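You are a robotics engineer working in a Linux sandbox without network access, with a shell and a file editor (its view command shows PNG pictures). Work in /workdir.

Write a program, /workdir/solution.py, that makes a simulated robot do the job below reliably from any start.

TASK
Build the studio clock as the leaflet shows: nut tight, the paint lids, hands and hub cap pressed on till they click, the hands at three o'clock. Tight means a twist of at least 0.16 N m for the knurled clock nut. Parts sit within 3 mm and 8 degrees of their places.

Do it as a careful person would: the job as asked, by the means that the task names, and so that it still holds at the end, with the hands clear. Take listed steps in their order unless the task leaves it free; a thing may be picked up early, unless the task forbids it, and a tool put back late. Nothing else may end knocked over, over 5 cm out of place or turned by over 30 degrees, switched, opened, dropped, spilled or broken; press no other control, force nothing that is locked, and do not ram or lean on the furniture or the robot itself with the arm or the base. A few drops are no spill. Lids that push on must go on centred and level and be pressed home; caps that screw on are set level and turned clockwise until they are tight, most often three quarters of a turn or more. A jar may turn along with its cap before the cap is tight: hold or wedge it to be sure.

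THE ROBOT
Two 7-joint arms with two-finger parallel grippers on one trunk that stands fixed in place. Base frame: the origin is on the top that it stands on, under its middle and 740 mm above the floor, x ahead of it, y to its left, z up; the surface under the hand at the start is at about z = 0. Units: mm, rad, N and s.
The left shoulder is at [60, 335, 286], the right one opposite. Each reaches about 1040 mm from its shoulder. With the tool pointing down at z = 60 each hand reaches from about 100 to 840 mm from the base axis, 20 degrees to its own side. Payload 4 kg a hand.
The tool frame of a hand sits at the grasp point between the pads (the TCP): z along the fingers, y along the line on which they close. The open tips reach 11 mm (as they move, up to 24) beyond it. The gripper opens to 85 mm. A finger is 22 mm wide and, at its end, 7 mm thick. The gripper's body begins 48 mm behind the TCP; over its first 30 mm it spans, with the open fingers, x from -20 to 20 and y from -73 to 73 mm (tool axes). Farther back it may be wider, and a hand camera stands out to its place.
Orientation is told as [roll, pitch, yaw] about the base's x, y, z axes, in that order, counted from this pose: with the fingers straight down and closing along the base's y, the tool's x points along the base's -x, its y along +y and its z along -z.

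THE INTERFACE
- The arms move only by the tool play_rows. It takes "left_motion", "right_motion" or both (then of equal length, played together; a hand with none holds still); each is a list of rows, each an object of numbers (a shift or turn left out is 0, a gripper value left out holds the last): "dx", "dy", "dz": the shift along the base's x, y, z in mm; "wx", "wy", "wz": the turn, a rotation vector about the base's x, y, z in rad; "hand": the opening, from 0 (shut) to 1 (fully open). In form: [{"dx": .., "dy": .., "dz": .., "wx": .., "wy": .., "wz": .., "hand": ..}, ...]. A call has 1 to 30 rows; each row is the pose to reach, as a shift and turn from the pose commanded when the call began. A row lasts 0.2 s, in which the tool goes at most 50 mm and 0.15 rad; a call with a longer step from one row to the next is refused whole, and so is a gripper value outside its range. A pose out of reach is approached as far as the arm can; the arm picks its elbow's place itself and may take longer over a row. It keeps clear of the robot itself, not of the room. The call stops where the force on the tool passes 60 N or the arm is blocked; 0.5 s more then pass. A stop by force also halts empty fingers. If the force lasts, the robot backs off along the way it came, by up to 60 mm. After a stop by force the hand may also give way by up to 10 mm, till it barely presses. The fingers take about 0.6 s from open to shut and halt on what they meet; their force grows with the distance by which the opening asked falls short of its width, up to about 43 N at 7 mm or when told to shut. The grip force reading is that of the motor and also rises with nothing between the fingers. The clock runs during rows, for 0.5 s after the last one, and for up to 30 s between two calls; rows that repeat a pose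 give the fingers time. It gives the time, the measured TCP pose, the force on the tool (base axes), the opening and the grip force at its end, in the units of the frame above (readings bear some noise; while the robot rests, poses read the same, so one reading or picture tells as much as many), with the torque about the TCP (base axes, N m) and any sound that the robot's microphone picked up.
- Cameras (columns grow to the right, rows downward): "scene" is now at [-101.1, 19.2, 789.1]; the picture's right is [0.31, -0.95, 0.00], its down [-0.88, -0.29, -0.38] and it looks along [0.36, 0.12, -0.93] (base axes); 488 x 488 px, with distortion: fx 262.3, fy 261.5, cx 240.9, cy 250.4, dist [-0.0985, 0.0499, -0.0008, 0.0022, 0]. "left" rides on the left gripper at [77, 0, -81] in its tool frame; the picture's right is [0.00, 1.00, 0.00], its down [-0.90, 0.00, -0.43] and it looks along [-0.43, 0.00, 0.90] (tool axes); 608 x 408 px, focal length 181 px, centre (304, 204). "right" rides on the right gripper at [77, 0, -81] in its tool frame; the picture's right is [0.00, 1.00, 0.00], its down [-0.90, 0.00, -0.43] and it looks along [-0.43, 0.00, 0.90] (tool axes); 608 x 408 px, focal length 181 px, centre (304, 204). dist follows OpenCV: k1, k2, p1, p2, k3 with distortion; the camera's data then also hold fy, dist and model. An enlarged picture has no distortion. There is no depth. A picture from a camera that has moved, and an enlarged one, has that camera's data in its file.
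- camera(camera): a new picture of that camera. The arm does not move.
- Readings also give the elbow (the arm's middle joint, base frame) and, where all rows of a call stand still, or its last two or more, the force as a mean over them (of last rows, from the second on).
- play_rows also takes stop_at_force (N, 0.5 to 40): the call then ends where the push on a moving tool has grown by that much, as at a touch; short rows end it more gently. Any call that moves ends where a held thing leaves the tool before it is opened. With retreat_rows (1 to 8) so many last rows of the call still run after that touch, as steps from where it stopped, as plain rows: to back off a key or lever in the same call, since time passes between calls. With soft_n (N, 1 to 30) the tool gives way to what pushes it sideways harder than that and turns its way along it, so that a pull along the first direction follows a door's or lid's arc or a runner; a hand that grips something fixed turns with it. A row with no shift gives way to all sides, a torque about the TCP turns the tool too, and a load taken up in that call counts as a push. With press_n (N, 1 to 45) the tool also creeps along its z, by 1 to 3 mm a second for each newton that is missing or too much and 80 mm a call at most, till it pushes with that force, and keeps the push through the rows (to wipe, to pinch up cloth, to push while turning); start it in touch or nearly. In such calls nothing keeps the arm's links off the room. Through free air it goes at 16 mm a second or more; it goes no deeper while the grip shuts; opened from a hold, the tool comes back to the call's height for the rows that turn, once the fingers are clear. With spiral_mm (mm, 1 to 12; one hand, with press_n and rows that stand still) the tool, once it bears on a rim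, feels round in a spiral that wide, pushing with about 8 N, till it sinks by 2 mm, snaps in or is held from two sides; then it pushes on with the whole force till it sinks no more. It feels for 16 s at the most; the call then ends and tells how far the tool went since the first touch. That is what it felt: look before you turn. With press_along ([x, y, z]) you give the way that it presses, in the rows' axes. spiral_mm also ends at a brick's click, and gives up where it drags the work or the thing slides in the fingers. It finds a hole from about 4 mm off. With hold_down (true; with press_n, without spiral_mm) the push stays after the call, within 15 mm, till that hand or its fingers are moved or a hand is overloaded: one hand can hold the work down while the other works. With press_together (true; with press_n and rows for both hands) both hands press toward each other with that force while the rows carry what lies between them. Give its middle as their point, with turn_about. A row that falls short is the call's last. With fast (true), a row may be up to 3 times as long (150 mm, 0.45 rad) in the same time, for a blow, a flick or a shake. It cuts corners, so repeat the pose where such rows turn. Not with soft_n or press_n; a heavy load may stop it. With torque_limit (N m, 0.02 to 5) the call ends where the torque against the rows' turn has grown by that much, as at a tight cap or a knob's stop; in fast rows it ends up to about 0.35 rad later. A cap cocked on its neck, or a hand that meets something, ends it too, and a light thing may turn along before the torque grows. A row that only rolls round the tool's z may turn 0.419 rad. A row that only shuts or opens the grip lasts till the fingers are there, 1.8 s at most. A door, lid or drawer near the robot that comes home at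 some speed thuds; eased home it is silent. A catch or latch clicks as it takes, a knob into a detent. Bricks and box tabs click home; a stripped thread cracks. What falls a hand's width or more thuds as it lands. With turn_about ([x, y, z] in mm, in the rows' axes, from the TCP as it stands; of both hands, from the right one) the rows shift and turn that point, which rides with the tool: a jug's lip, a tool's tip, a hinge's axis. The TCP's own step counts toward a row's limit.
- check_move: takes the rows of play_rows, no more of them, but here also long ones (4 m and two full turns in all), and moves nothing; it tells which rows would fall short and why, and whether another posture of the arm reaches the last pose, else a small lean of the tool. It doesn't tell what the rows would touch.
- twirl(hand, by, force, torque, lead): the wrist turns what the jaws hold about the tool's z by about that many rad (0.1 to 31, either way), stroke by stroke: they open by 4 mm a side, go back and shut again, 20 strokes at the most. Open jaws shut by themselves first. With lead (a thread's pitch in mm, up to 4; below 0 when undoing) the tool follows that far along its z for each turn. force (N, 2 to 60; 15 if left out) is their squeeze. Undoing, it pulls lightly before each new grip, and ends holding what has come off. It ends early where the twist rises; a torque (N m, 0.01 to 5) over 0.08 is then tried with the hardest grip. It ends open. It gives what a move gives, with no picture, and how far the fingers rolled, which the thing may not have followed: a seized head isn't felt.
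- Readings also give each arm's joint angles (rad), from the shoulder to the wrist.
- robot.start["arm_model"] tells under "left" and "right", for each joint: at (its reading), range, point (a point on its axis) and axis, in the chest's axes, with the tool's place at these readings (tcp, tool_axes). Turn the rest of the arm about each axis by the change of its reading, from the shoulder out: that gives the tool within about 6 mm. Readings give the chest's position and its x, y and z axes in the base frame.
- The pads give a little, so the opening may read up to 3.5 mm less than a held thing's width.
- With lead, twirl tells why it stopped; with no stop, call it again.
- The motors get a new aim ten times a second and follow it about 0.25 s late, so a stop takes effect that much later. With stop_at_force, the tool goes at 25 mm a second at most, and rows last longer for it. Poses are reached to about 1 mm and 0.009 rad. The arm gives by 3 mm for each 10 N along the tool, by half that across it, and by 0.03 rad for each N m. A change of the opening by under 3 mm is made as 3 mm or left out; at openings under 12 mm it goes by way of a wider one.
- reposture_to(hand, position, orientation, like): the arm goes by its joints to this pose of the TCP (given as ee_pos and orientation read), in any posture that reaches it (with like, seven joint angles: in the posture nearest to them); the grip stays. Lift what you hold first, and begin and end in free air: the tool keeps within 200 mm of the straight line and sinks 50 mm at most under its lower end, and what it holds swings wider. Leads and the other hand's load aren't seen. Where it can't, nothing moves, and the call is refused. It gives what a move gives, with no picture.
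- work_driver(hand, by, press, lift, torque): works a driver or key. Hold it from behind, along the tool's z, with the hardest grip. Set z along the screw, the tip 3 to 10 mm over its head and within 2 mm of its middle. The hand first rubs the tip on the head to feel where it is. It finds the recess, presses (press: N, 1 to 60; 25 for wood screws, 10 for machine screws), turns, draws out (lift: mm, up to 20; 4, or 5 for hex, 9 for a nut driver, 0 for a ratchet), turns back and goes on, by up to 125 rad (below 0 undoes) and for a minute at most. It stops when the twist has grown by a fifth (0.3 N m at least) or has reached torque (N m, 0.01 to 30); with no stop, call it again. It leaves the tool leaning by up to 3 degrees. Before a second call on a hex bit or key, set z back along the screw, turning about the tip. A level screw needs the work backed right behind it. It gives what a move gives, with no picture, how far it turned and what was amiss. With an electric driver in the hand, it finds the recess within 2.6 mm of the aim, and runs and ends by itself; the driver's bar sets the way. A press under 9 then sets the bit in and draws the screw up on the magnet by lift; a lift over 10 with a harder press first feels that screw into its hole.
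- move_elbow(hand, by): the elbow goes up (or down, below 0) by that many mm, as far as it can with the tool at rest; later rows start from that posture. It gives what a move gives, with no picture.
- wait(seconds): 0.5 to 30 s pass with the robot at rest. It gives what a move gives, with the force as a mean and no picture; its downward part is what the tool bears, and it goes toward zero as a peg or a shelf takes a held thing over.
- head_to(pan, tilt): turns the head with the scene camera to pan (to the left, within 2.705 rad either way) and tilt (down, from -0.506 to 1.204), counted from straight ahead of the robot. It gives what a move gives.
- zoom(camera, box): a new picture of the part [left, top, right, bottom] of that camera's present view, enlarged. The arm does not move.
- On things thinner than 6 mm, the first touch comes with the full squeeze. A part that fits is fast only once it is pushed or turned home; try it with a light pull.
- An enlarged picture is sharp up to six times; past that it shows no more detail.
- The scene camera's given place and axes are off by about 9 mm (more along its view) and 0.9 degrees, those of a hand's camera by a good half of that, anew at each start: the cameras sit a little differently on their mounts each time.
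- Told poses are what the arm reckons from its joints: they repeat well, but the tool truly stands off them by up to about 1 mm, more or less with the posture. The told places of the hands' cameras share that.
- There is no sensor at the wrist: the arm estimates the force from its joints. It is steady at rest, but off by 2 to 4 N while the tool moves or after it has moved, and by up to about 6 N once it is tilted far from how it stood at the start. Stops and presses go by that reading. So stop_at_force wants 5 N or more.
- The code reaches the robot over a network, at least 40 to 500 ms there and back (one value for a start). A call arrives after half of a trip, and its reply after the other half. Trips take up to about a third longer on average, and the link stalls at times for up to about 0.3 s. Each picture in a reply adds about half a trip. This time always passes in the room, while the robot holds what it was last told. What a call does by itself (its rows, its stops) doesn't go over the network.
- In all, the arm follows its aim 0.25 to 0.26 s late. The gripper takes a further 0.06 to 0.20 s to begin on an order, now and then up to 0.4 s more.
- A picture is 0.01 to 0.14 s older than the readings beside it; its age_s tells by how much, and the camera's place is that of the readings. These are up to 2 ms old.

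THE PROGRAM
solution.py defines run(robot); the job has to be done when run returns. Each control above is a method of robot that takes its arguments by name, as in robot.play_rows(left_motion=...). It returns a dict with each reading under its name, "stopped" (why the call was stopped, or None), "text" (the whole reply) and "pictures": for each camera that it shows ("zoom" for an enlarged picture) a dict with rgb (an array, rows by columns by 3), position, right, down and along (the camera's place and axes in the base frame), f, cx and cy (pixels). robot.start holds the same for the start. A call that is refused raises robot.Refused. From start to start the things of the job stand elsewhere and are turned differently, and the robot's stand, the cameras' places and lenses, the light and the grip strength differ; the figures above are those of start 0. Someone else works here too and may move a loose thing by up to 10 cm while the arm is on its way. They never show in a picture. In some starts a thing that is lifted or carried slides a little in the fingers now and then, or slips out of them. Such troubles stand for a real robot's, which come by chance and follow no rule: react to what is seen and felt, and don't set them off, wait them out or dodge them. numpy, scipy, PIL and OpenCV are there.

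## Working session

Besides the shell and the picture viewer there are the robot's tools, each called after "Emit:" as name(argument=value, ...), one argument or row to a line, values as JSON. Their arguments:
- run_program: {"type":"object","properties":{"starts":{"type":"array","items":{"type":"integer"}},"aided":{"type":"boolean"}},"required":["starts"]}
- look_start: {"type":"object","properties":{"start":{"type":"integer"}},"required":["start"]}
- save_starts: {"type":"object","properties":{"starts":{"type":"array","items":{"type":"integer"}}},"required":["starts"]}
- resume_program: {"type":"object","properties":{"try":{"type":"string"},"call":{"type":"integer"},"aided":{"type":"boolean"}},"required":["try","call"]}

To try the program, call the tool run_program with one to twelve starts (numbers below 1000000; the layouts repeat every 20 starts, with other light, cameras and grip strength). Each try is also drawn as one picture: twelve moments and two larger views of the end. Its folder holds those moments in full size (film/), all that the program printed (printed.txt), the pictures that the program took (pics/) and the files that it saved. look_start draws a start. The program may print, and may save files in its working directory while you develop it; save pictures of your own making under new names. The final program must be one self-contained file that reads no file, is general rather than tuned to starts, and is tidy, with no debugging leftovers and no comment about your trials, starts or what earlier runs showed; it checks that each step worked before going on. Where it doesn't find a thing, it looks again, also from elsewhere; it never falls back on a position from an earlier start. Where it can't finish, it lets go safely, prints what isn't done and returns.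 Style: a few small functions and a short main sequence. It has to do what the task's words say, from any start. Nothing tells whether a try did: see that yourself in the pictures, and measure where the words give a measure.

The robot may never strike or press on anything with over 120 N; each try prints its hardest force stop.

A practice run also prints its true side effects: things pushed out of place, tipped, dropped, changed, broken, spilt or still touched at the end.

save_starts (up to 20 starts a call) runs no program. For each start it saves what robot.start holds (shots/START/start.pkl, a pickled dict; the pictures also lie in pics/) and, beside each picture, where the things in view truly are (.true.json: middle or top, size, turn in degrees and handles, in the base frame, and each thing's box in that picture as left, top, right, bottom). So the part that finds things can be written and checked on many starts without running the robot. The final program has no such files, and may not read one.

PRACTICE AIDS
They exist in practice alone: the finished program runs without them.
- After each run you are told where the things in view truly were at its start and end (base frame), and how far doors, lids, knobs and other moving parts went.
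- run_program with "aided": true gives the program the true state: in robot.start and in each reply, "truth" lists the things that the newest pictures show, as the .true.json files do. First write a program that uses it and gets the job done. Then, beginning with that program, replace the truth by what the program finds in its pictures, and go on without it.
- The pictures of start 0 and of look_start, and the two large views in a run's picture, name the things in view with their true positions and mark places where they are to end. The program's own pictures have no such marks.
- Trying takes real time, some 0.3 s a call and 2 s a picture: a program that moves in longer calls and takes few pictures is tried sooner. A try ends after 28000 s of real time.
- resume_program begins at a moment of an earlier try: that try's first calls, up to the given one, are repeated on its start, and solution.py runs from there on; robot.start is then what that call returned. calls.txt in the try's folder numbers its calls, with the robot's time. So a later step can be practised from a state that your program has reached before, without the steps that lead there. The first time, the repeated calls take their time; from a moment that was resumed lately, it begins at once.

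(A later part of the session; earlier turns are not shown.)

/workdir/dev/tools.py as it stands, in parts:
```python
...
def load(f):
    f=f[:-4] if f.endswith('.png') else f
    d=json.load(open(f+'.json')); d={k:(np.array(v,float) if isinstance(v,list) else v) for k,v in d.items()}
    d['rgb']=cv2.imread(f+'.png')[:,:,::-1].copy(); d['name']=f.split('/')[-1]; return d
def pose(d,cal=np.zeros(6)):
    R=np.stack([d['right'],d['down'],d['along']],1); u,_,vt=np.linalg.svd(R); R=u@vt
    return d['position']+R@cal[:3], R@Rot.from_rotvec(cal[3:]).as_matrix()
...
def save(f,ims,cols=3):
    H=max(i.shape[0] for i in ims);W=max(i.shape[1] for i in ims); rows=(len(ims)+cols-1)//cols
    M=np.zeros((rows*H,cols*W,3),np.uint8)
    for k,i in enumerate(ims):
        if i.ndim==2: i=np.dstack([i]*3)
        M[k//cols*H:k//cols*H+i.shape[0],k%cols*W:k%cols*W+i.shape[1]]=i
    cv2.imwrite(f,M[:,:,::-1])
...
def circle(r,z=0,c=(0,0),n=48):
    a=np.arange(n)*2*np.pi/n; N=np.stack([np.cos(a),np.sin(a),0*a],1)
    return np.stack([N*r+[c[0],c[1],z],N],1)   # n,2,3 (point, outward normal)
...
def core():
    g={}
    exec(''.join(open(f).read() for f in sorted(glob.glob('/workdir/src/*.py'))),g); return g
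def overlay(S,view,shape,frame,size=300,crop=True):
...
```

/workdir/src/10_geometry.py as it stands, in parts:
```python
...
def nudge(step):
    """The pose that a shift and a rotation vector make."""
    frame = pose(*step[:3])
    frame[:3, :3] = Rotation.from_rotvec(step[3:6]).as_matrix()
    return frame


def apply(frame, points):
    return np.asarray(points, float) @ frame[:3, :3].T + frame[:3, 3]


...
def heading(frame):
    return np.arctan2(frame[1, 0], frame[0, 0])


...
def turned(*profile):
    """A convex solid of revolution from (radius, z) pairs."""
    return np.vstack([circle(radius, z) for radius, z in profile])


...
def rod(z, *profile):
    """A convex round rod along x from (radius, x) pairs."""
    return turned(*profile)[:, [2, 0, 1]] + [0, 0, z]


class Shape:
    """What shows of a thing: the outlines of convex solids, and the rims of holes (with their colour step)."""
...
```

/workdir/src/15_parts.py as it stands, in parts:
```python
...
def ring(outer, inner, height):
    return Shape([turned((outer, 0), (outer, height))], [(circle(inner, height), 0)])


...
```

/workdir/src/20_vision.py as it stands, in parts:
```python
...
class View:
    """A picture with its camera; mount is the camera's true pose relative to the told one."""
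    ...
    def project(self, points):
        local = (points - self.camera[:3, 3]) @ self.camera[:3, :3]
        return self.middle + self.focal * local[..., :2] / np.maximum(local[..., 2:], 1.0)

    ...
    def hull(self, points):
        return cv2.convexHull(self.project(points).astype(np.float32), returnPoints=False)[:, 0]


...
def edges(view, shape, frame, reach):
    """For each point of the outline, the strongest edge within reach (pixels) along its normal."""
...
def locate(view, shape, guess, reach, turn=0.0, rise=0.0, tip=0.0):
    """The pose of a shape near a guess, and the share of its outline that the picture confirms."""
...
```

```bash
cd /workdir; cat src/20_vision.py src/30_arm.py; cat dev/dbg.py; cat tmp/t4.py; ls runs/014_start0 runs/014_start0/pics
```

```text
# ---------------------------------------------------------------- pictures

class View:
    """A picture with its camera; mount is the camera's true pose relative to the told one."""

    def __init__(self, picture, mount=np.eye(4)):
        self.rgb = np.asarray(picture["rgb"], np.float32)
        self.focal, self.middle = picture["f"], np.array([picture["cx"], picture["cy"]])
        self.told = pose(*picture["position"])
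        axes = np.array([picture["right"], picture["down"], picture["along"]]).T
        self.told[:3, :3] = Rotation.from_matrix(axes).as_matrix()
        self.camera = self.told @ mount
        self.blockers = []
        self.blurs = {}

    def project(self, points):
        local = (points - self.camera[:3, 3]) @ self.camera[:3, :3]
        return self.middle + self.focal * local[..., :2] / np.maximum(local[..., 2:], 1.0)

    def on_level(self, pixels, z):
        """Where the rays of these pixels meet a level plane."""
        flat = (np.asarray(pixels, float) - self.middle) / self.focal
        rays = np.concatenate([flat, np.ones_like(flat[..., :1])], -1) @ self.camera[:3, :3].T
        return self.camera[:3, 3] + rays * (z - self.camera[2, 3]) / np.minimum(rays[..., 2:], -0.05)

    def scale(self, point):
        """Pixels for a millimetre at that point."""
        return self.focal / max((point - self.camera[:3, 3]) @ self.camera[:3, 2], 1.0)

    def shows(self, pixels, margin=3):
        return np.all((pixels > margin) & (pixels < np.array(self.rgb.shape[1::-1]) - 1 - margin), -1)

    def sample(self, pixels, blur=1.0):
        if blur not in self.blurs:
            self.blurs[blur] = cv2.GaussianBlur(self.rgb, (0, 0), blur)
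        grid = np.clip(pixels, -9, 999).astype(np.float32)
        return cv2.remap(self.blurs[blur], grid, None, cv2.INTER_LINEAR, borderMode=cv2.BORDER_REPLICATE)

    def hull(self, points):
        return cv2.convexHull(self.project(points).astype(np.float32), returnPoints=False)[:, 0]


def spread(view, frame, loop, spacing):
    """Points spaced evenly along a closed line in the picture, with its outward normals there."""
    loop = np.vstack([loop, loop[:1]])
    pixels = view.project(apply(frame, loop))
    steps = np.diff(pixels, axis=0)
    run = np.r_[0, np.cumsum(length(steps))]
    at = np.linspace(0, run[-1], int(np.clip(run[-1] / spacing, 10, 90)), endpoint=False) + 1e-3
    points = np.stack([np.interp(at, run, column) for column in loop.T], 1)
    along = steps[np.clip(np.searchsorted(run, at) - 1, 0, len(steps) - 1)]
    sense = np.sign(np.sum(pixels[:-1, 0] * pixels[1:, 1] - pixels[1:, 0] * pixels[:-1, 1]))
    return points, sense * along[:, ::-1] * [1, -1] / np.maximum(length(along)[:, None], 1e-9)


def outline(view, shape, frame):
    """The edges of a shape that should be in sight: own points, normals in the picture, signs of the step."""
    solids = [apply(frame, solid) for solid in shape.solids + shape.hidden] + view.blockers
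    hulls = [view.project(solid[view.hull(solid)]).astype(np.float32) for solid in solids]
    lines = [(solid[view.hull(solids[i])], 0, {i}) for i, solid in enumerate(shape.solids)]
    lines += [(rim, sign, set(range(len(shape.solids)))) for rim, sign in shape.rims]
    found = []
    for loop, sign, own in lines:
        points, normals = spread(view, frame, loop, 6.0)
        pixels = view.project(apply(frame, points))
        seen = view.shows(pixels, 6)
        for hull in (hull for i, hull in enumerate(hulls) if i not in own):
            near = seen & np.all((pixels > hull.min(0) - 3) & (pixels < hull.max(0) + 3), 1)
            seen[near] = [cv2.pointPolygonTest(hull, tuple(pixel), True) < -3 for pixel in pixels[near]]
        found.append((points[seen], normals[seen], np.full(seen.sum(), sign)))
    return [np.concatenate(column) for column in zip(*found)]


def contrast(inner, outer, signs):
    """Strength of a colour step, relative to the brightness; none where its sign is wrong."""
    step = outer - inner
    strength = length(step) / (length(outer + inner) / 2 + 90)
    return np.where(signs * step.sum(-1) < 0, 0.0, strength)


def search(view, shape, frame, reach, turn=0.0):
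    """The level shift and turn, within reach, that lays the outline best on the picture's edges."""
    scale = view.scale(frame[:3, 3])
    size = max(length(np.vstack(shape.solids + [rim for rim, _ in shape.rims])[:, :2]))
    step = max(reach / 8, 1.5 / scale)
    while True:
        blur = round(max(1.0, 0.6 * step * scale), 1)
        ticks = np.arange(-np.ceil(reach / step), np.ceil(reach / step) + 1) * step
        shifts = box(ticks, ticks, [0])
        turns = np.ceil(turn * size / step / 1.5)
        best = (-1.0, frame)
        for angle in np.linspace(-turn, turn, 2 * int(turns) + 1):
            trial = frame @ pose(yaw=angle)
            points, normals, signs = outline(view, shape, trial)
            if len(points) < 8:
                continue
            pixels = view.project(apply(trial, points) + shifts[:, None])
            steps = contrast(view.sample(pixels - blur * normals, blur), view.sample(pixels + blur * normals, blur), signs)
            scores = np.mean(steps / (steps + 0.08), 1)
            if scores.max() > best[0]:
                best = (scores.max(), pose(*shifts[scores.argmax()]) @ trial)
        frame = best[1]
        if step * scale < 2.5:
            return frame
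        reach, turn, step = 1.5 * step, min(turn, 2 * step / size), step / 2.5


def edges(view, shape, frame, reach):
    """For each point of the outline, the strongest edge within reach (pixels) along its normal."""
    points, normals, signs = outline(view, shape, frame)
    if len(points) < 8:
        return points, normals, normals, np.zeros(len(points), bool)
    pixels = view.project(apply(frame, points))
    offsets = np.arange(-reach - 1.5, reach + 1.6, 0.5)
    colours = view.sample(pixels[:, None] + normals[:, None] * offsets[:, None])
    steps = length(colours[:, 4:] - colours[:, :-4]) * (contrast(colours[:, :-4], colours[:, 4:], signs[:, None]) > 0)
    rows, peak = np.arange(len(points)), np.clip(steps.argmax(1), 1, steps.shape[1] - 2)
    before, top, after = (steps[rows, peak + k] for k in (-1, 0, 1))
    fine = offsets[peak + 2] + 0.25 * (before - after) / np.minimum(before - 2 * top + after, -1e-6)
    return points, normals, pixels + normals * fine[:, None], (top >= np.maximum(before, after)) & (top > 7)


def adjust(views, shape, place, slack, reaches=(5, 3, 2.5)):
    """Fits numbers, each known to within its slack, to the edges; place turns them into the shape's pose.

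    Gives the numbers and the share of the outline that lies on edges."""
    def misses(numbers):
        frame = place(numbers * slack)
        return np.concatenate([np.sum((view.project(apply(frame, points[found])) - pixels[found]) * normals[found], 1)
                               for view, (points, normals, pixels, found) in zip(views, matches)])

    def costs(numbers):
        miss = misses(numbers)
        return np.r_[np.sign(miss) * np.sqrt(np.log1p((3 * miss / reach) ** 2)) / 2, numbers]

    numbers = np.zeros(len(slack))
    for reach in reaches:
        frame = place(numbers * slack)
        matches = [edges(view, shape, frame, reach) for view in views]
        numbers = least_squares(costs, numbers, x_scale="jac", max_nfev=15).x
    return numbers * slack, np.sum(np.abs(misses(numbers)) < 1.3) / max(sum(len(m[0]) for m in matches), 25)


def locate(view, shape, guess, reach, turn=0.0, rise=0.0, tip=0.0):
    """The pose of a shape near a guess, and the share of its outline that the picture confirms."""
    frame = search(view, shape, guess, reach, turn)
    slack = np.array([3, 3, rise, tip, tip, min(turn, 0.1)])
    numbers, share = adjust([view], shape, lambda numbers: frame @ nudge(numbers), slack)
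    return frame @ nudge(numbers), share


# ---------------------------------------------------------------- arms

DOWN = np.diag([-1.0, 1.0, -1.0, 1.0])
LENS = np.array([77.0, 0.0, -81.0])
LENS_AXES = np.array([[0, 1, 0], [-0.903, 0, -0.43], [-0.43, 0, 0.903]])
ROW_KEYS = ("dx", "dy", "dz", "wx", "wy", "wz")


def tool(stance):
    """The tool's pose for a stance: x, y, z, a yaw that counts whole turns, and a tilt about the closing line."""
    return pose(*stance) @ DOWN


def raised(stance, by):
    return stance + np.array([0, 0, by, 0, 0])


def at_height(stance, z):
    return raised(stance, z - stance[2])


def tips(opening):
    """How far the finger tips reach beyond the TCP."""
    return np.interp(opening, [0, 25, 35, 56, 73, 85], [24, 23.7, 22.8, 19.7, 15.5, 11])


def finger(opening, side):
    """One finger's hull in the tool frame."""
    end, face = tips(opening), opening / 2
    section = [(11, 0, end), (11, 7.5, end), (13, 14, end - 8), (18, 36, end - 62), (11, 0, end - 38)]
    return np.array([(sign * x, side * (face + y), z) for x, y, z in section for sign in (1, -1)])


class Arm:
    def __init__(self, robot, side):
        self.robot, self.side = robot, side
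        self.sign = 1 if side == "left" else -1
        self.shoulder = np.array([60.0, 335.0 * self.sign])
        self.mount = np.eye(4)
        self.read(robot.start)
        self.aim = self.now.copy()
        self.stance = np.r_[self.now[:3, 3], heading(self.now @ DOWN), 0.0]

    def read(self, reply):
        def value(name):
            return np.array(reply[f"{self.side}_{name}"])
        self.now = pose(*value("ee_pos"), *value("orientation")[::-1]) @ DOWN
        self.opening, self.squeeze = float(value("opening")), float(value("finger_force"))
        self.force, self.torque, self.elbow = value("contact_force"), value("torque"), value("elbow")
        self.reply = reply
        return reply

    def row(self, stance):
        goal = tool(stance)
        turn = Rotation.from_matrix(goal[:3, :3] @ self.aim[:3, :3].T).as_rotvec()
        return dict(zip(ROW_KEYS, map(float, np.r_[goal[:3, 3] - self.aim[:3, 3], turn])))

    def play(self, rows, **options):
        return self.read(self.robot.play_rows(**{self.side + "_motion": rows}, **options))

    def line(self, stances, step, angle):
        """Stances at most a step and an angle apart that lead through the given ones."""
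        way, last = [], self.stance
        for goal in stances:
            change = goal - last
            count = int(max(length(change[:3]) / step, length(change[3:]) / angle)) + 1
            way += [last + change * k / count for k in range(1, count + 1)]
            last = goal
        return way

    def reaches(self, *stances):
        rows = [self.row(stance) for stance in self.line(stances, 400, 0.8)]
        return len(rows) <= 30 and "every row is in reach" in self.robot.check_move(**{self.side + "_motion": rows})["text"]

    def move(self, *stances, opening=None, step=42.0, dwell=0, **options):
        """Goes through the stances in straight lines; tells why it was stopped, if it was."""
        way = self.line(stances, step, 0.13)
        way += way[-1:] * dwell
        for first in range(0, len(way), 23):
            leg = way[first:first + 23]
            rows = [self.row(stance) for stance in leg]
            if opening is not None:
                rows[0]["hand"] = opening / 85
            stopped = self.play(rows, **options)["stopped"]
            if stopped:
                self.rejoin(leg)
                return stopped
            self.stance, self.aim = leg[-1], tool(leg[-1])
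        self.trim()
        return None

    def trim(self):
        """Keeps the reckoning of the commanded pose true; small errors are mostly the joints' friction."""
        miss = self.now[:3, 3] - self.aim[:3, 3]
        self.aim[:3, 3] += miss * (1.0 if length(miss) > 2 else 0.25)
        if Rotation.from_matrix(self.now[:3, :3] @ self.aim[:3, :3].T).magnitude() > 0.02:
            self.aim[:3, :3] = self.now[:3, :3]

    def rejoin(self, near=()):
        """Takes up the measured pose after a call that ended away from its rows."""
        near = min([self.stance, *near], key=lambda stance: np.abs((tool(stance) - self.now) * [100, 100, 100, 1]).sum())
        self.stance = np.r_[self.now[:3, 3], near[3] + wrap(heading(self.now @ DOWN) - near[3]), near[4]]
        self.aim = self.now.copy()

    def grip(self, opening):
        self.play([{"hand": opening / 85}])

    def look(self, point=None, zoom=1.0):
        """A picture of the hand's camera, enlarged about a point."""
        if zoom == 1:
            picture = self.robot.camera(camera=self.side)["pictures"][self.side]
        else:
            ray = LENS_AXES @ (apply(np.linalg.inv(self.now), point) - LENS) - self.mount[:3, 3]
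            whole = np.array([304.0, 204.0])
            middle = np.clip(whole + 180.6 * ray[:2] / ray[2], whole / zoom, 2 * whole - whole / zoom)
            corners = np.r_[middle - whole / zoom, middle + whole / zoom]
            picture = self.robot.zoom(camera=self.side, box=corners.tolist())["pictures"]["zoom"]
        view = View(picture, self.mount)
        view.blockers = [apply(self.now, finger(self.opening, side)) for side in (1, -1)]
        return view


def fmt(a): return np.array2string(np.asarray(a,float),precision=2,suppress_small=True,separator=' ')
def st(A,tag=''):
    r=A.reply; extra=[l for l in r['text'].split('\n') if not l.startswith(('time_s','left_','right_','chest','head')) and 'joints allow' not in l]
    print(tag,fmt(A.now[:3,3]),'F',fmt(A.force),'T',fmt(A.torque),'o',A.opening,A.squeeze,' | '.join(e[:160] for e in extra))
def truth(robot,*names):
    for t in robot.camera(camera='scene')['truth']:
        if any(n in t['name'] for n in names): print('   truth',t['name'],t['centre'],t['yaw'],t['tilt'],t['foot_top_z'])
def tr(robot,name): 
    t=[t for t in robot.camera(camera='scene')['truth'] if name in t['name']][0]
    return pose(*t['centre'][:2],t['foot_top_z'][0],np.radians(t['yaw']))
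def S(*a): return np.array(list(a)+[0]*(5-len(a)),float)
def pf(T): return fmt(np.r_[T[:3,3],np.degrees(heading(T)),np.degrees(lean(T))])
def arms0(robot):
    L,A=Arm(robot,'left'),Arm(robot,'right')
    L.mount=nudge([5.0,.6,.6,-.0128,-.0035,.001]); A.mount=nudge([-5.924,-2.461,-3.996,-.00917,-.00005,-.00167])
    if L.stance[3]<-.5: L.stance[3]+=2*PI
    if A.stance[3]>.5: A.stance[3]-=2*PI
    return L,A
import sys,time; sys.path.insert(0,'dev')
from tools import *
S=core(); globals().update({k:v for k,v in S.items() if k not in('circle',)})
np.set_printoptions(precision=2,suppress=True,linewidth=170)
cal=nudge([-5.924,-2.461,-3.996,-.00917,-.00005,-.00167])
V=lambda n,r='006':View(load(f'runs/{r}_start0/pics/{n}_zoom.png'),cal)
ims=[]
for nm,v,sh,g,turn in [('mov',V('007'),MOVEMENT,pose(461,-240,0,-2.8),.3),('mov',V('011'),MOVEMENT,pose(461,-240,0,-2.8),.3),('mov',V('014'),MOVEMENT,pose(461,-240,0,-2.8),.3),
  ('cap',V('023'),CAP,pose(484,-96,0),0),('cap',V('043','004'),CAP,pose(484,-96,0),0),('hour',V('026'),HOUR_HAND,pose(372,-30,8,-2.6),.3),('hour',V('030'),HOUR_HAND,pose(372,-30,8,-2.6),.3),
  ('min',V('033'),MINUTE_HAND,pose(430,10,8,-1.5),.3),('min',V('037'),MINUTE_HAND,pose(430,10,8,-1.5),.3),('nut',V('040'),NUT,pose(328,10,8),0),('nut',V('030','004'),NUT,pose(328,10,8),0),
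  ('lid',V('044'),LID,pose(362,-87,0),0),('lid',V('031','004'),LID,pose(362,-87,0),0),('lid',V('040','004'),LID,pose(362,-87,0),0),('washer',V('047'),WASHER,pose(288,-7,16),0),('washer',V('041','004'),WASHER,pose(288,-7,16),0),('gasket',V('051'),GASKET,pose(238,-7,16),0),('back',V('069','005'),BACK,pose(265,185,0,1.5),.3)]:
    t=time.time(); T,s=locate(v,sh,g,8,turn); t=time.time()-t
    T2,s2=locate(v,sh,T,1,turn/10,rise=5)
    print(nm,T[:3,3],round(np.degrees(heading(T)),2),round(s,2),'| free z',T2[:3,3],round(s2,2),round(t,2)); ims.append(overlay(S,v,sh,T,256))
save('tmp/a.png',ims,6)
runs/014_start0:
calls.txt
film
film.png
pics
printed.txt
solution.py

runs/014_start0/pics:
000_left.json
000_left.png
000_right.json
000_right.png
000_scene.json
000_scene.png
004_zoom.json
004_zoom.png
006_zoom.json
006_zoom.png
009_zoom.json
009_zoom.png
013_zoom.json
013_zoom.png
017_zoom.json
017_zoom.png
019_zoom.json
019_zoom.png
022_zoom.json
022_zoom.png
025_zoom.json
025_zoom.png
028_zoom.json
028_zoom.png
031_zoom.json
031_zoom.png
033_zoom.json
033_zoom.png
036_zoom.json
036_zoom.png
039_zoom.json
039_zoom.png
042_zoom.json
042_zoom.png
044_zoom.json
044_zoom.png
047_zoom.json
047_zoom.png
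050_zoom.json
050_zoom.png
053_zoom.json
053_zoom.png
055_zoom.json
055_zoom.png
058_zoom.json
058_zoom.png
061_zoom.json
061_zoom.png
064_zoom.json
064_zoom.png
066_zoom.json
066_zoom.png
069_zoom.json
069_zoom.png
072_zoom.json
072_zoom.png
075_zoom.json
075_zoom.png
077_zoom.json
077_zoom.png
080_zoom.json
080_zoom.png
083_zoom.json
083_zoom.png
086_zoom.json
086_zoom.png
088_zoom.json
088_zoom.png
091_zoom.json
091_zoom.png
```

```bash
cd /workdir; cat dev/tools.py; cat dev/e9.py; cat tmp/mont.py; python3 tmp/mont.py tmp/a.png 8 0.42 runs/014_start0/pics/0[0-9][0-9]_zoom.png
```

```text
import json, glob, numpy as np, cv2
from scipy.spatial.transform import Rotation as Rot
def load(f):
    f=f[:-4] if f.endswith('.png') else f
    d=json.load(open(f+'.json')); d={k:(np.array(v,float) if isinstance(v,list) else v) for k,v in d.items()}
    d['rgb']=cv2.imread(f+'.png')[:,:,::-1].copy(); d['name']=f.split('/')[-1]; return d
def pose(d,cal=np.zeros(6)):
    R=np.stack([d['right'],d['down'],d['along']],1); u,_,vt=np.linalg.svd(R); R=u@vt
    return d['position']+R@cal[:3], R@Rot.from_rotvec(cal[3:]).as_matrix()
def proj(d,P,cal=np.zeros(6)):
    c,R=pose(d,cal); q=(P-c)@R
    return q[...,:2]/q[...,2:]*d['f']+[d['cx'],d['cy']]
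def rect(d,c,half,s,cal=np.zeros(6),yaw=0):
    g=np.arange(-half,half,1/s); X,Y=np.meshgrid(g,-g)
    co,si=np.cos(yaw),np.sin(yaw)
    P=np.stack([c[0]+co*X-si*Y,c[1]+si*X+co*Y,0*X+c[2]],-1); uv=proj(d,P,cal).astype(np.float32)
    return cv2.remap(d['rgb'],uv[...,0],uv[...,1],cv2.INTER_CUBIC)
def grid(im,half,s,step=10):
    im=im.copy()
    for k in np.arange(-(half//step)*step,half,step):
        p=int(round((k+half)*s)); col=(255,255,255) if k%(5*step) else (255,0,0)
        ov=im.copy(); cv2.line(ov,(p,0),(p,9999),col,1); cv2.line(ov,(0,p),(9999,p),col,1); im=cv2.addWeighted(im,.7,ov,.3,0)
    return im
def save(f,ims,cols=3):
    H=max(i.shape[0] for i in ims);W=max(i.shape[1] for i in ims); rows=(len(ims)+cols-1)//cols
    M=np.zeros((rows*H,cols*W,3),np.uint8)
    for k,i in enumerate(ims):
        if i.ndim==2: i=np.dstack([i]*3)
        M[k//cols*H:k//cols*H+i.shape[0],k%cols*W:k%cols*W+i.shape[1]]=i
    cv2.imwrite(f,M[:,:,::-1])
from scipy.optimize import least_squares
def circle(r,z=0,c=(0,0),n=48):
    a=np.arange(n)*2*np.pi/n; N=np.stack([np.cos(a),np.sin(a),0*a],1)
    return np.stack([N*r+[c[0],c[1],z],N],1)   # n,2,3 (point, outward normal)
def polygon(pts,z=0,step=2.5,skip=1.5):
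    out=[]; pts=np.array(pts,float)
    for a,b in zip(pts,np.roll(pts,-1,0)):
        L=np.linalg.norm(b-a); t=(b-a)/L
        for u in np.linspace(.15,.85,7): out.append([[*(a+(b-a)*u),z],[t[1],-t[0],0]])
    return np.array(out)
def place(E,x,y,z,yaw=0):
    R=Rot.from_euler('z',yaw).as_matrix(); E=E@R.T; E[:,0]+=[x,y,z]; return E
def imnorm(d,E,cal):
    p=proj(d,E[:,0],cal); T=np.cross([0,0,1],E[:,1]); t=proj(d,E[:,0]+.1*T,cal)-p
    n=np.stack([t[:,1],-t[:,0]],1); n/=np.linalg.norm(n,axis=1)[:,None]
    o=proj(d,E[:,0]+.1*E[:,1],cal)-p; n*=np.sign((n*o).sum(1))[:,None]
    return p,n
def search(d,p,n,reach,pol=0,thr=2.):
    if 'sm' not in d: d['sm']=cv2.GaussianBlur(d['rgb'].astype(np.float32),(0,0),1.0)
    s=np.arange(-reach,reach+.01,.5); q=(p[:,None]+n[:,None]*s[None,:,None]).astype(np.float32)
    pr=cv2.remap(d['sm'],q[...,0],q[...,1],cv2.INTER_CUBIC,borderMode=cv2.BORDER_REPLICATE)
    g=pr[:,2:]-pr[:,:-2]; m=np.linalg.norm(g,axis=2)/1.73
    pol=np.broadcast_to(pol,len(p))[:,None]
    m=np.where(pol*g.sum(2)<0,0,m)
    k=np.clip(m.argmax(1),1,m.shape[1]-2); i=np.arange(len(p)); a,b,c=m[i,k-1],m[i,k],m[i,k+1]
    ok=(b>=a)&(b>=c)&(b>thr)&(p[:,0]>3)&(p[:,0]<604)&(p[:,1]>3)&(p[:,1]<404)
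    off=s[k+1]+.25*(a-c)/np.minimum(a-2*b+c,-1e-6)
    return p+n*off[:,None],ok
def fit(D,model,x,reaches,scale=.5,prior=None):
    for reach in reaches:
        obs=[]
        for i,d in enumerate(D):
            E,cal,pol=model(x,i); p,n=imnorm(d,E,cal); q,ok=search(d,p,n,reach,pol); obs.append((q,n,ok))
        def res(x):
            out=[]
            for i,(d,(q,n,ok)) in enumerate(zip(D,obs)):
                E,cal,pol=model(x,i); out.append(((proj(d,E[:,0],cal)-q)*n).sum(1)[ok])
            if prior: out.append(prior(x))
            return np.concatenate(out)
        r=least_squares(res,x,loss='cauchy',f_scale=max(scale,reach/6),x_scale='jac',max_nfev=20); x=r.x
    return x,np.median(abs(r.fun)),len(r.fun)
def draw(d,E,cal,sc=1):
    im=cv2.resize(d['rgb'],None,fx=sc,fy=sc,interpolation=cv2.INTER_CUBIC)
    for u,v in proj(d,E[:,0] if E.ndim==3 else E,cal): cv2.circle(im,(int(((u+.5)*sc-.5)*16),int(((v+.5)*sc-.5)*16)),12,(0,255,0),-1,cv2.LINE_AA,4)
    return im
def core():
    g={}
    exec(''.join(open(f).read() for f in sorted(glob.glob('/workdir/src/*.py'))),g); return g
def overlay(S,view,shape,frame,size=300,crop=True):
    pts,n,pix,found=S['edges'](view,shape,frame,2.5); p=view.project(S['apply'](frame,pts))
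    allp=view.project(S['apply'](frame,np.vstack(shape.solids+[r for r,_ in shape.rims])))
    lo,hi=np.clip(allp.min(0),0,608),np.clip(allp.max(0),0,608); c=(lo+hi)/2; h=max(hi-lo)/2*1.2+4; k=size/2/h
    M=np.array([[k,0,size/2-k*c[0]],[0,k,size/2-k*c[1]]]); im=cv2.warpAffine(np.clip(view.rgb,0,255).astype(np.uint8),M,(size,size),flags=cv2.INTER_CUBIC)
    for q,e,f in zip(p,pix,found):
        good=f and np.linalg.norm(q-e)<1.3; u=(M@np.r_[q,1])*16
        cv2.circle(im,(int(u[0]),int(u[1])),16,(0,255,255) if good else (255,0,0),-1,cv2.LINE_AA,4)
    return im
def run(robot):
    L,A=arms0(robot)
    L.move(S(330,600,350,.8))
    for nm,p,z in [('cap',(487,-99,5),6),('lid',(365,-90,10),6),('lid',(347,-157,10),6),('hour',(375,-33,12),4),('min',(432,13,12),4),('nut',(331,14,13),6),('washer',(290,-10,17),6),('gasket',(240,-10,17),6)]:
        for yaw,h in ((-.5,50),(-2,50),(-3.5,50),(-1.2,90)):
            if nm=='cap' and yaw==-3.5: yaw=-4.6
            A.move(S(p[0],p[1],h+p[2],yaw),dwell=2); A.look(np.array(p),z)
        A.move(S(p[0],p[1],100,-1.2))
import sys, cv2, numpy as np
# usage: mont.py out cols scale files...
out,cols,sc=sys.argv[1],int(sys.argv[2]),float(sys.argv[3])
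ims=[]
for f in sys.argv[4:]:
    im=cv2.imread(f)
    im=cv2.resize(im,None,fx=sc,fy=sc,interpolation=cv2.INTER_CUBIC if sc>1 else cv2.INTER_AREA)
    cv2.putText(im,f.split('/')[-1][:-4],(3,14),0,0.45,(0,0,255),1)
    ims.append(im)
H=max(i.shape[0] for i in ims);W=max(i.shape[1] for i in ims)
rows=(len(ims)+cols-1)//cols
M=np.zeros((rows*H,cols*W,3),np.uint8)
for k,i in enumerate(ims):
    M[k//cols*H:k//cols*H+i.shape[0],k%cols*W:k%cols*W+i.shape[1]]=i
cv2.imwrite(out,M)
```

View /workdir/tmp/a.png

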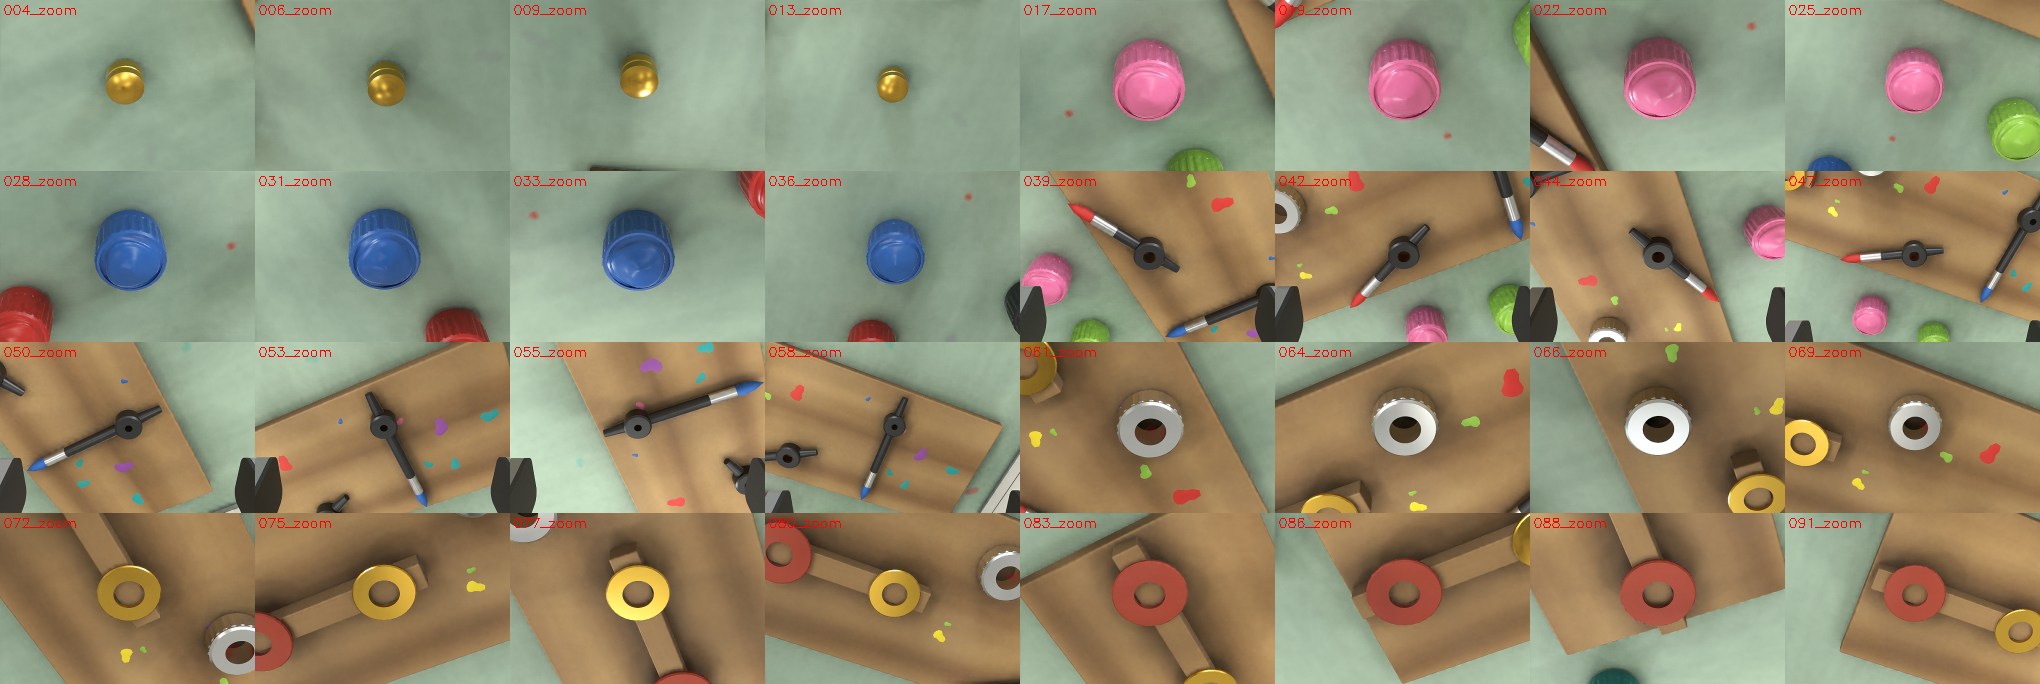

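```bash
cd /workdir; cat > tmp/crop.py <<'E'
import sys,cv2,numpy as np
out,cols,half,sc=sys.argv[1],int(sys.argv[2]),int(sys.argv[3]),float(sys.argv[4])
ims=[]
for f in sys.argv[5:]:
    im=cv2.imread(f); h,w=im.shape[:2]; im=im[max(h//2-half,0):h//2+half,w//2-half:w//2+half]
    im=cv2.resize(im,None,fx=sc,fy=sc,interpolation=cv2.INTER_CUBIC); cv2.putText(im,f.split('/')[-1][:-4],(3,14),0,0.45,(0,0,255),1); ims.append(im)
H,W=ims[0].shape[:2]; rows=(len(ims)+cols-1)//cols; M=np.zeros((rows*H,cols*W,3),np.uint8)
for k,i in enumerate(ims): M[k//cols*H:k//cols*H+i.shape[0],k%cols*W:k%cols*W+i.shape[1]]=i
cv2.imwrite(out,M)
E
P=runs/014_start0/pics; python3 tmp/crop.py tmp/a.png 3 110 2.2 $P/004_zoom.png $P/006_zoom.png $P/019_zoom.png $P/064_zoom.png $P/042_zoom.png $P/053_zoom.png
```

```text
(no output)
```

View /workdir/tmp/a.png

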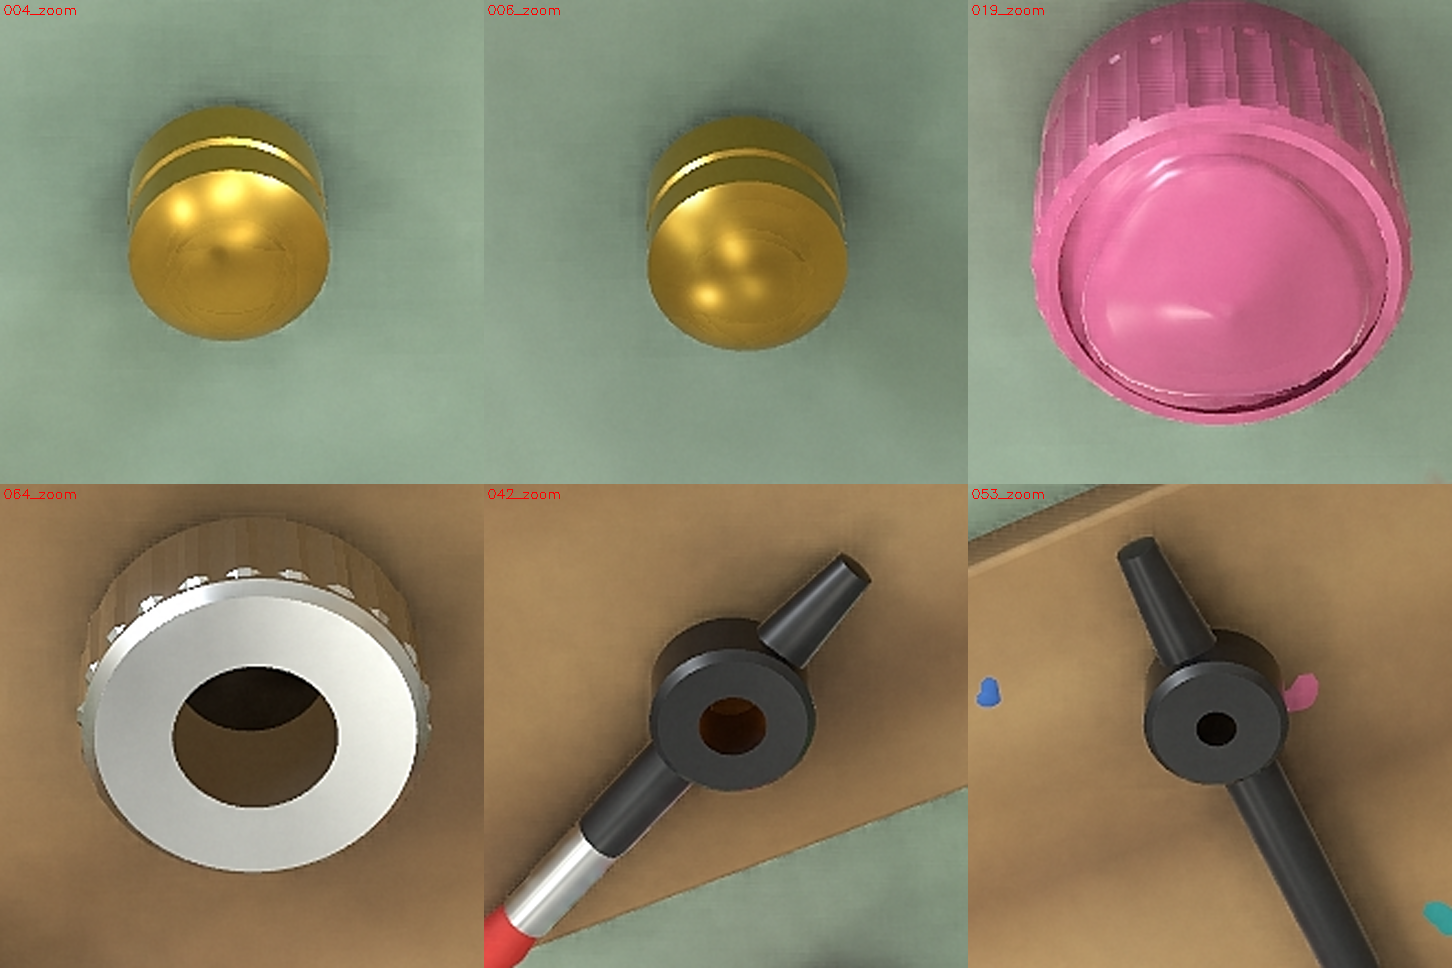

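```bash
cd /workdir; cat > tmp/t5.py <<'E'
import sys,time; sys.path.insert(0,'dev')
from tools import *
S=core(); globals().update({k:v for k,v in S.items()})
np.set_printoptions(precision=2,suppress=True,linewidth=170)
cal=nudge([-5.924,-2.461,-3.996,-.00917,-.00005,-.00167])
files=sorted(glob.glob('runs/014_start0/pics/*_zoom.png')); V=[View(load(f),cal) for f in files]
def fitshape(views,mk,p0,place,x0,sig=1.0):
    p0=np.array(p0,float); x=np.r_[x0,p0]; n=len(x0)
    for reach in (8,6,4,3,3,2.5):
        sh=mk(*x[n:]); fr=place(x[:n]); obs=[]
        for v in views:
            pts,nr,pix,found=edges(v,sh,fr,reach); obs.append(pix[found])
        def loops(x,v):
            sh=mk(*x[n:]); fr=place(x[:n])
            return [v.project(apply(fr,s)[v.hull(apply(fr,s))]).astype(np.float32) for s in sh.solids]+[v.project(apply(fr,r)).astype(np.float32) for r,_ in sh.rims]
        def res(x):
            out=[]
            for v,o in zip(views,obs):
                L=loops(x,v); d=np.array([[cv2.pointPolygonTest(l,tuple(map(float,q)),True) for l in L] for q in o]); out.append(d[np.arange(len(d)),abs(d).argmin(1)])
            return np.r_[np.concatenate(out),(x[n:]-p0)/sig*.5]
        def jac(x):
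            r=res(x); return np.stack([(res(x+np.eye(len(x))[k]*(.002 if (k==2 and n==3) else .05))-r)/(.002 if (k==2 and n==3) else .05) for k in range(len(x))],1)
        r=least_squares(res,x,jac,loss='cauchy',f_scale=reach/4,max_nfev=8); x=r.x
    return x[:n],x[n:],np.median(abs(r.fun))
ims=[]
def go(nm,views,mk,p0,z,x0):
    place=(lambda x:pose(x[0],x[1],z,*x[2:]))
    x,p,e=fitshape(views,mk,p0,place,x0); sh=mk(*p); print(nm,x,p,round(e,2))
    for v in views:
        T,s=locate(v,sh,place(x)@pose(2,-2),6,.1 if len(x)>2 else 0); print('    ',T[:2,3]-x[:2],round(s,2),round(np.degrees(heading(T)),2)); ims.append(overlay(S,v,sh,T,240))
go('cap',V[0:4],lambda r,r2,h,r3,h3:Shape([turned((r,0),(r2,h),(r3,h3))]),[6.25,6.2,9,3.5,11.5],0,[487,-99])
mk=lambda r,r1,h,r2,h2:Shape([turned((r,0),(r1,h),(r2,h2))])
go('lid',V[4:8],mk,[11.5,11.5,16,11,17.5],0,[365,-90])
go('lid',V[8:12],mk,[11.5,11.5,16,11,17.5],0,[347,-157])
def hand(hub,h,bore,reach,z,r,tail,rt):
    return Shape([turned((hub,0),(hub,h-.5),(hub-.5,h)),rod(z,(rt,-tail),(r-.2,-6),(r,reach-9),(r-.8,reach-4.5),(.2,reach))],[(circle(bore,h),0)])
go('hour',V[12:16],hand,[7.5,8,3.2,47.5,3.5,2.7,18,1.8],8,[375,-33,-2.67])
go('min',V[16:20],hand,[7,7,1.9,65,3.5,2.7,18,1.8],8,[432,13,-1.57])
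go('nut',V[20:24],lambda r,h,b:Shape([],[(circle(r,h),0),(circle(b,h),0)]),[10.5,10,5.2],8,[331,14])
go('nut',V[20:24],lambda r,h,b,r2:Shape([turned((r,0),(r,h-1),(r2,h))],[(circle(b,h),0)]),[11,10,5.2,10.5],8,[331,14])
go('washer',V[24:28],lambda r,b,h:ring(r,b,h),[10.5,5.3,1.6],16,[290,-10])
go('gasket',V[28:32],lambda r,b,h:ring(r,b,h),[13,5.35,2],16,[240,-10])
save('tmp/a.png',ims,8)
E
python3 tmp/t5.py
```

```text
cap [ 486.96 -100.7 ] [ 6.18  6.41  8.9   3.5  11.5 ] 0.55
     [-0.24  0.68] 0.89 0.0
     [-0.02 -0.02] 0.89 0.0
     [-0.61 -0.16] 0.79 0.0
     [0.09 0.03] 0.93 0.0
lid [364.75 -90.43] [11.23 11.55 14.82 10.21 17.1 ] 0.69
     [0.22 1.09] 0.64 0.0
     [-0.28  0.02] 0.67 0.0
     [-0.05 -0.19] 0.57 0.0
     [0.68 0.51] 0.59 0.0
lid [ 347.24 -156.65] [11.44 12.03 13.38  8.36 20.09] 0.8
     [0.02 0.08] 0.61 0.0
     [-0.07 -0.28] 0.63 0.0
     [-0.74 -0.61] 0.61 0.0
     [-0.02  0.07] 0.7 0.0
hour [375.3  -32.83  -2.67] [ 7.82  7.65  3.19 48.09  2.48  2.83 18.44  2.05] 0.5
     [-0.09  0.24] 0.83 -152.98
     [-0.02 -0.1 ] 0.85 -152.91
     [-0.45 -0.36] 0.81 -153.12
     [0.14 0.08] 0.76 -152.86
min [431.92  13.16  -1.57] [ 6.73  7.93  1.97 64.86  2.75  2.75 18.28  1.93] 0.69
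     [-0.22  0.48] 0.92 -89.7
     [ 0.09 -0.13] 0.91 -89.74
     [-0.31 -0.34] 0.85 -89.7
     [0.18 0.14] 0.92 -89.75
nut [331.09  14.27] [10.23  9.88  5.23] 1.0
     [-0.11  0.29] 0.93 0.0
     [ 0.2  -0.25] 0.98 0.0
     [-0.45 -0.42] 0.96 0.0
     [-0.   -0.01] 0.97 0.0
nut [330.99  14.25] [10.69  9.93  5.22 10.2 ] 0.9
     [-0.03  0.33] 0.77 0.0
     [ 0.33 -0.21] 0.77 0.0
     [-0.32 -0.37] 0.71 0.0
     [0.07 0.06] 0.78 0.0
washer [290.17  -9.78] [10.62  5.34  1.22] 0.7
     [-0.08  0.44] 0.89 0.0
     [ 0.11 -0.07] 0.91 0.0
     [-0.56 -0.37] 0.83 0.0
     [0.01 0.03] 0.91 0.0
gasket [240.09  -9.6 ] [12.6   5.35  1.94] 0.92
     [-0.01  0.34] 0.7 0.0
     [ 0.02 -0.04] 0.74 0.0
     [-0.46 -0.4 ] 0.77 0.0
     [ 0.   -0.02] 0.76 0.0
```

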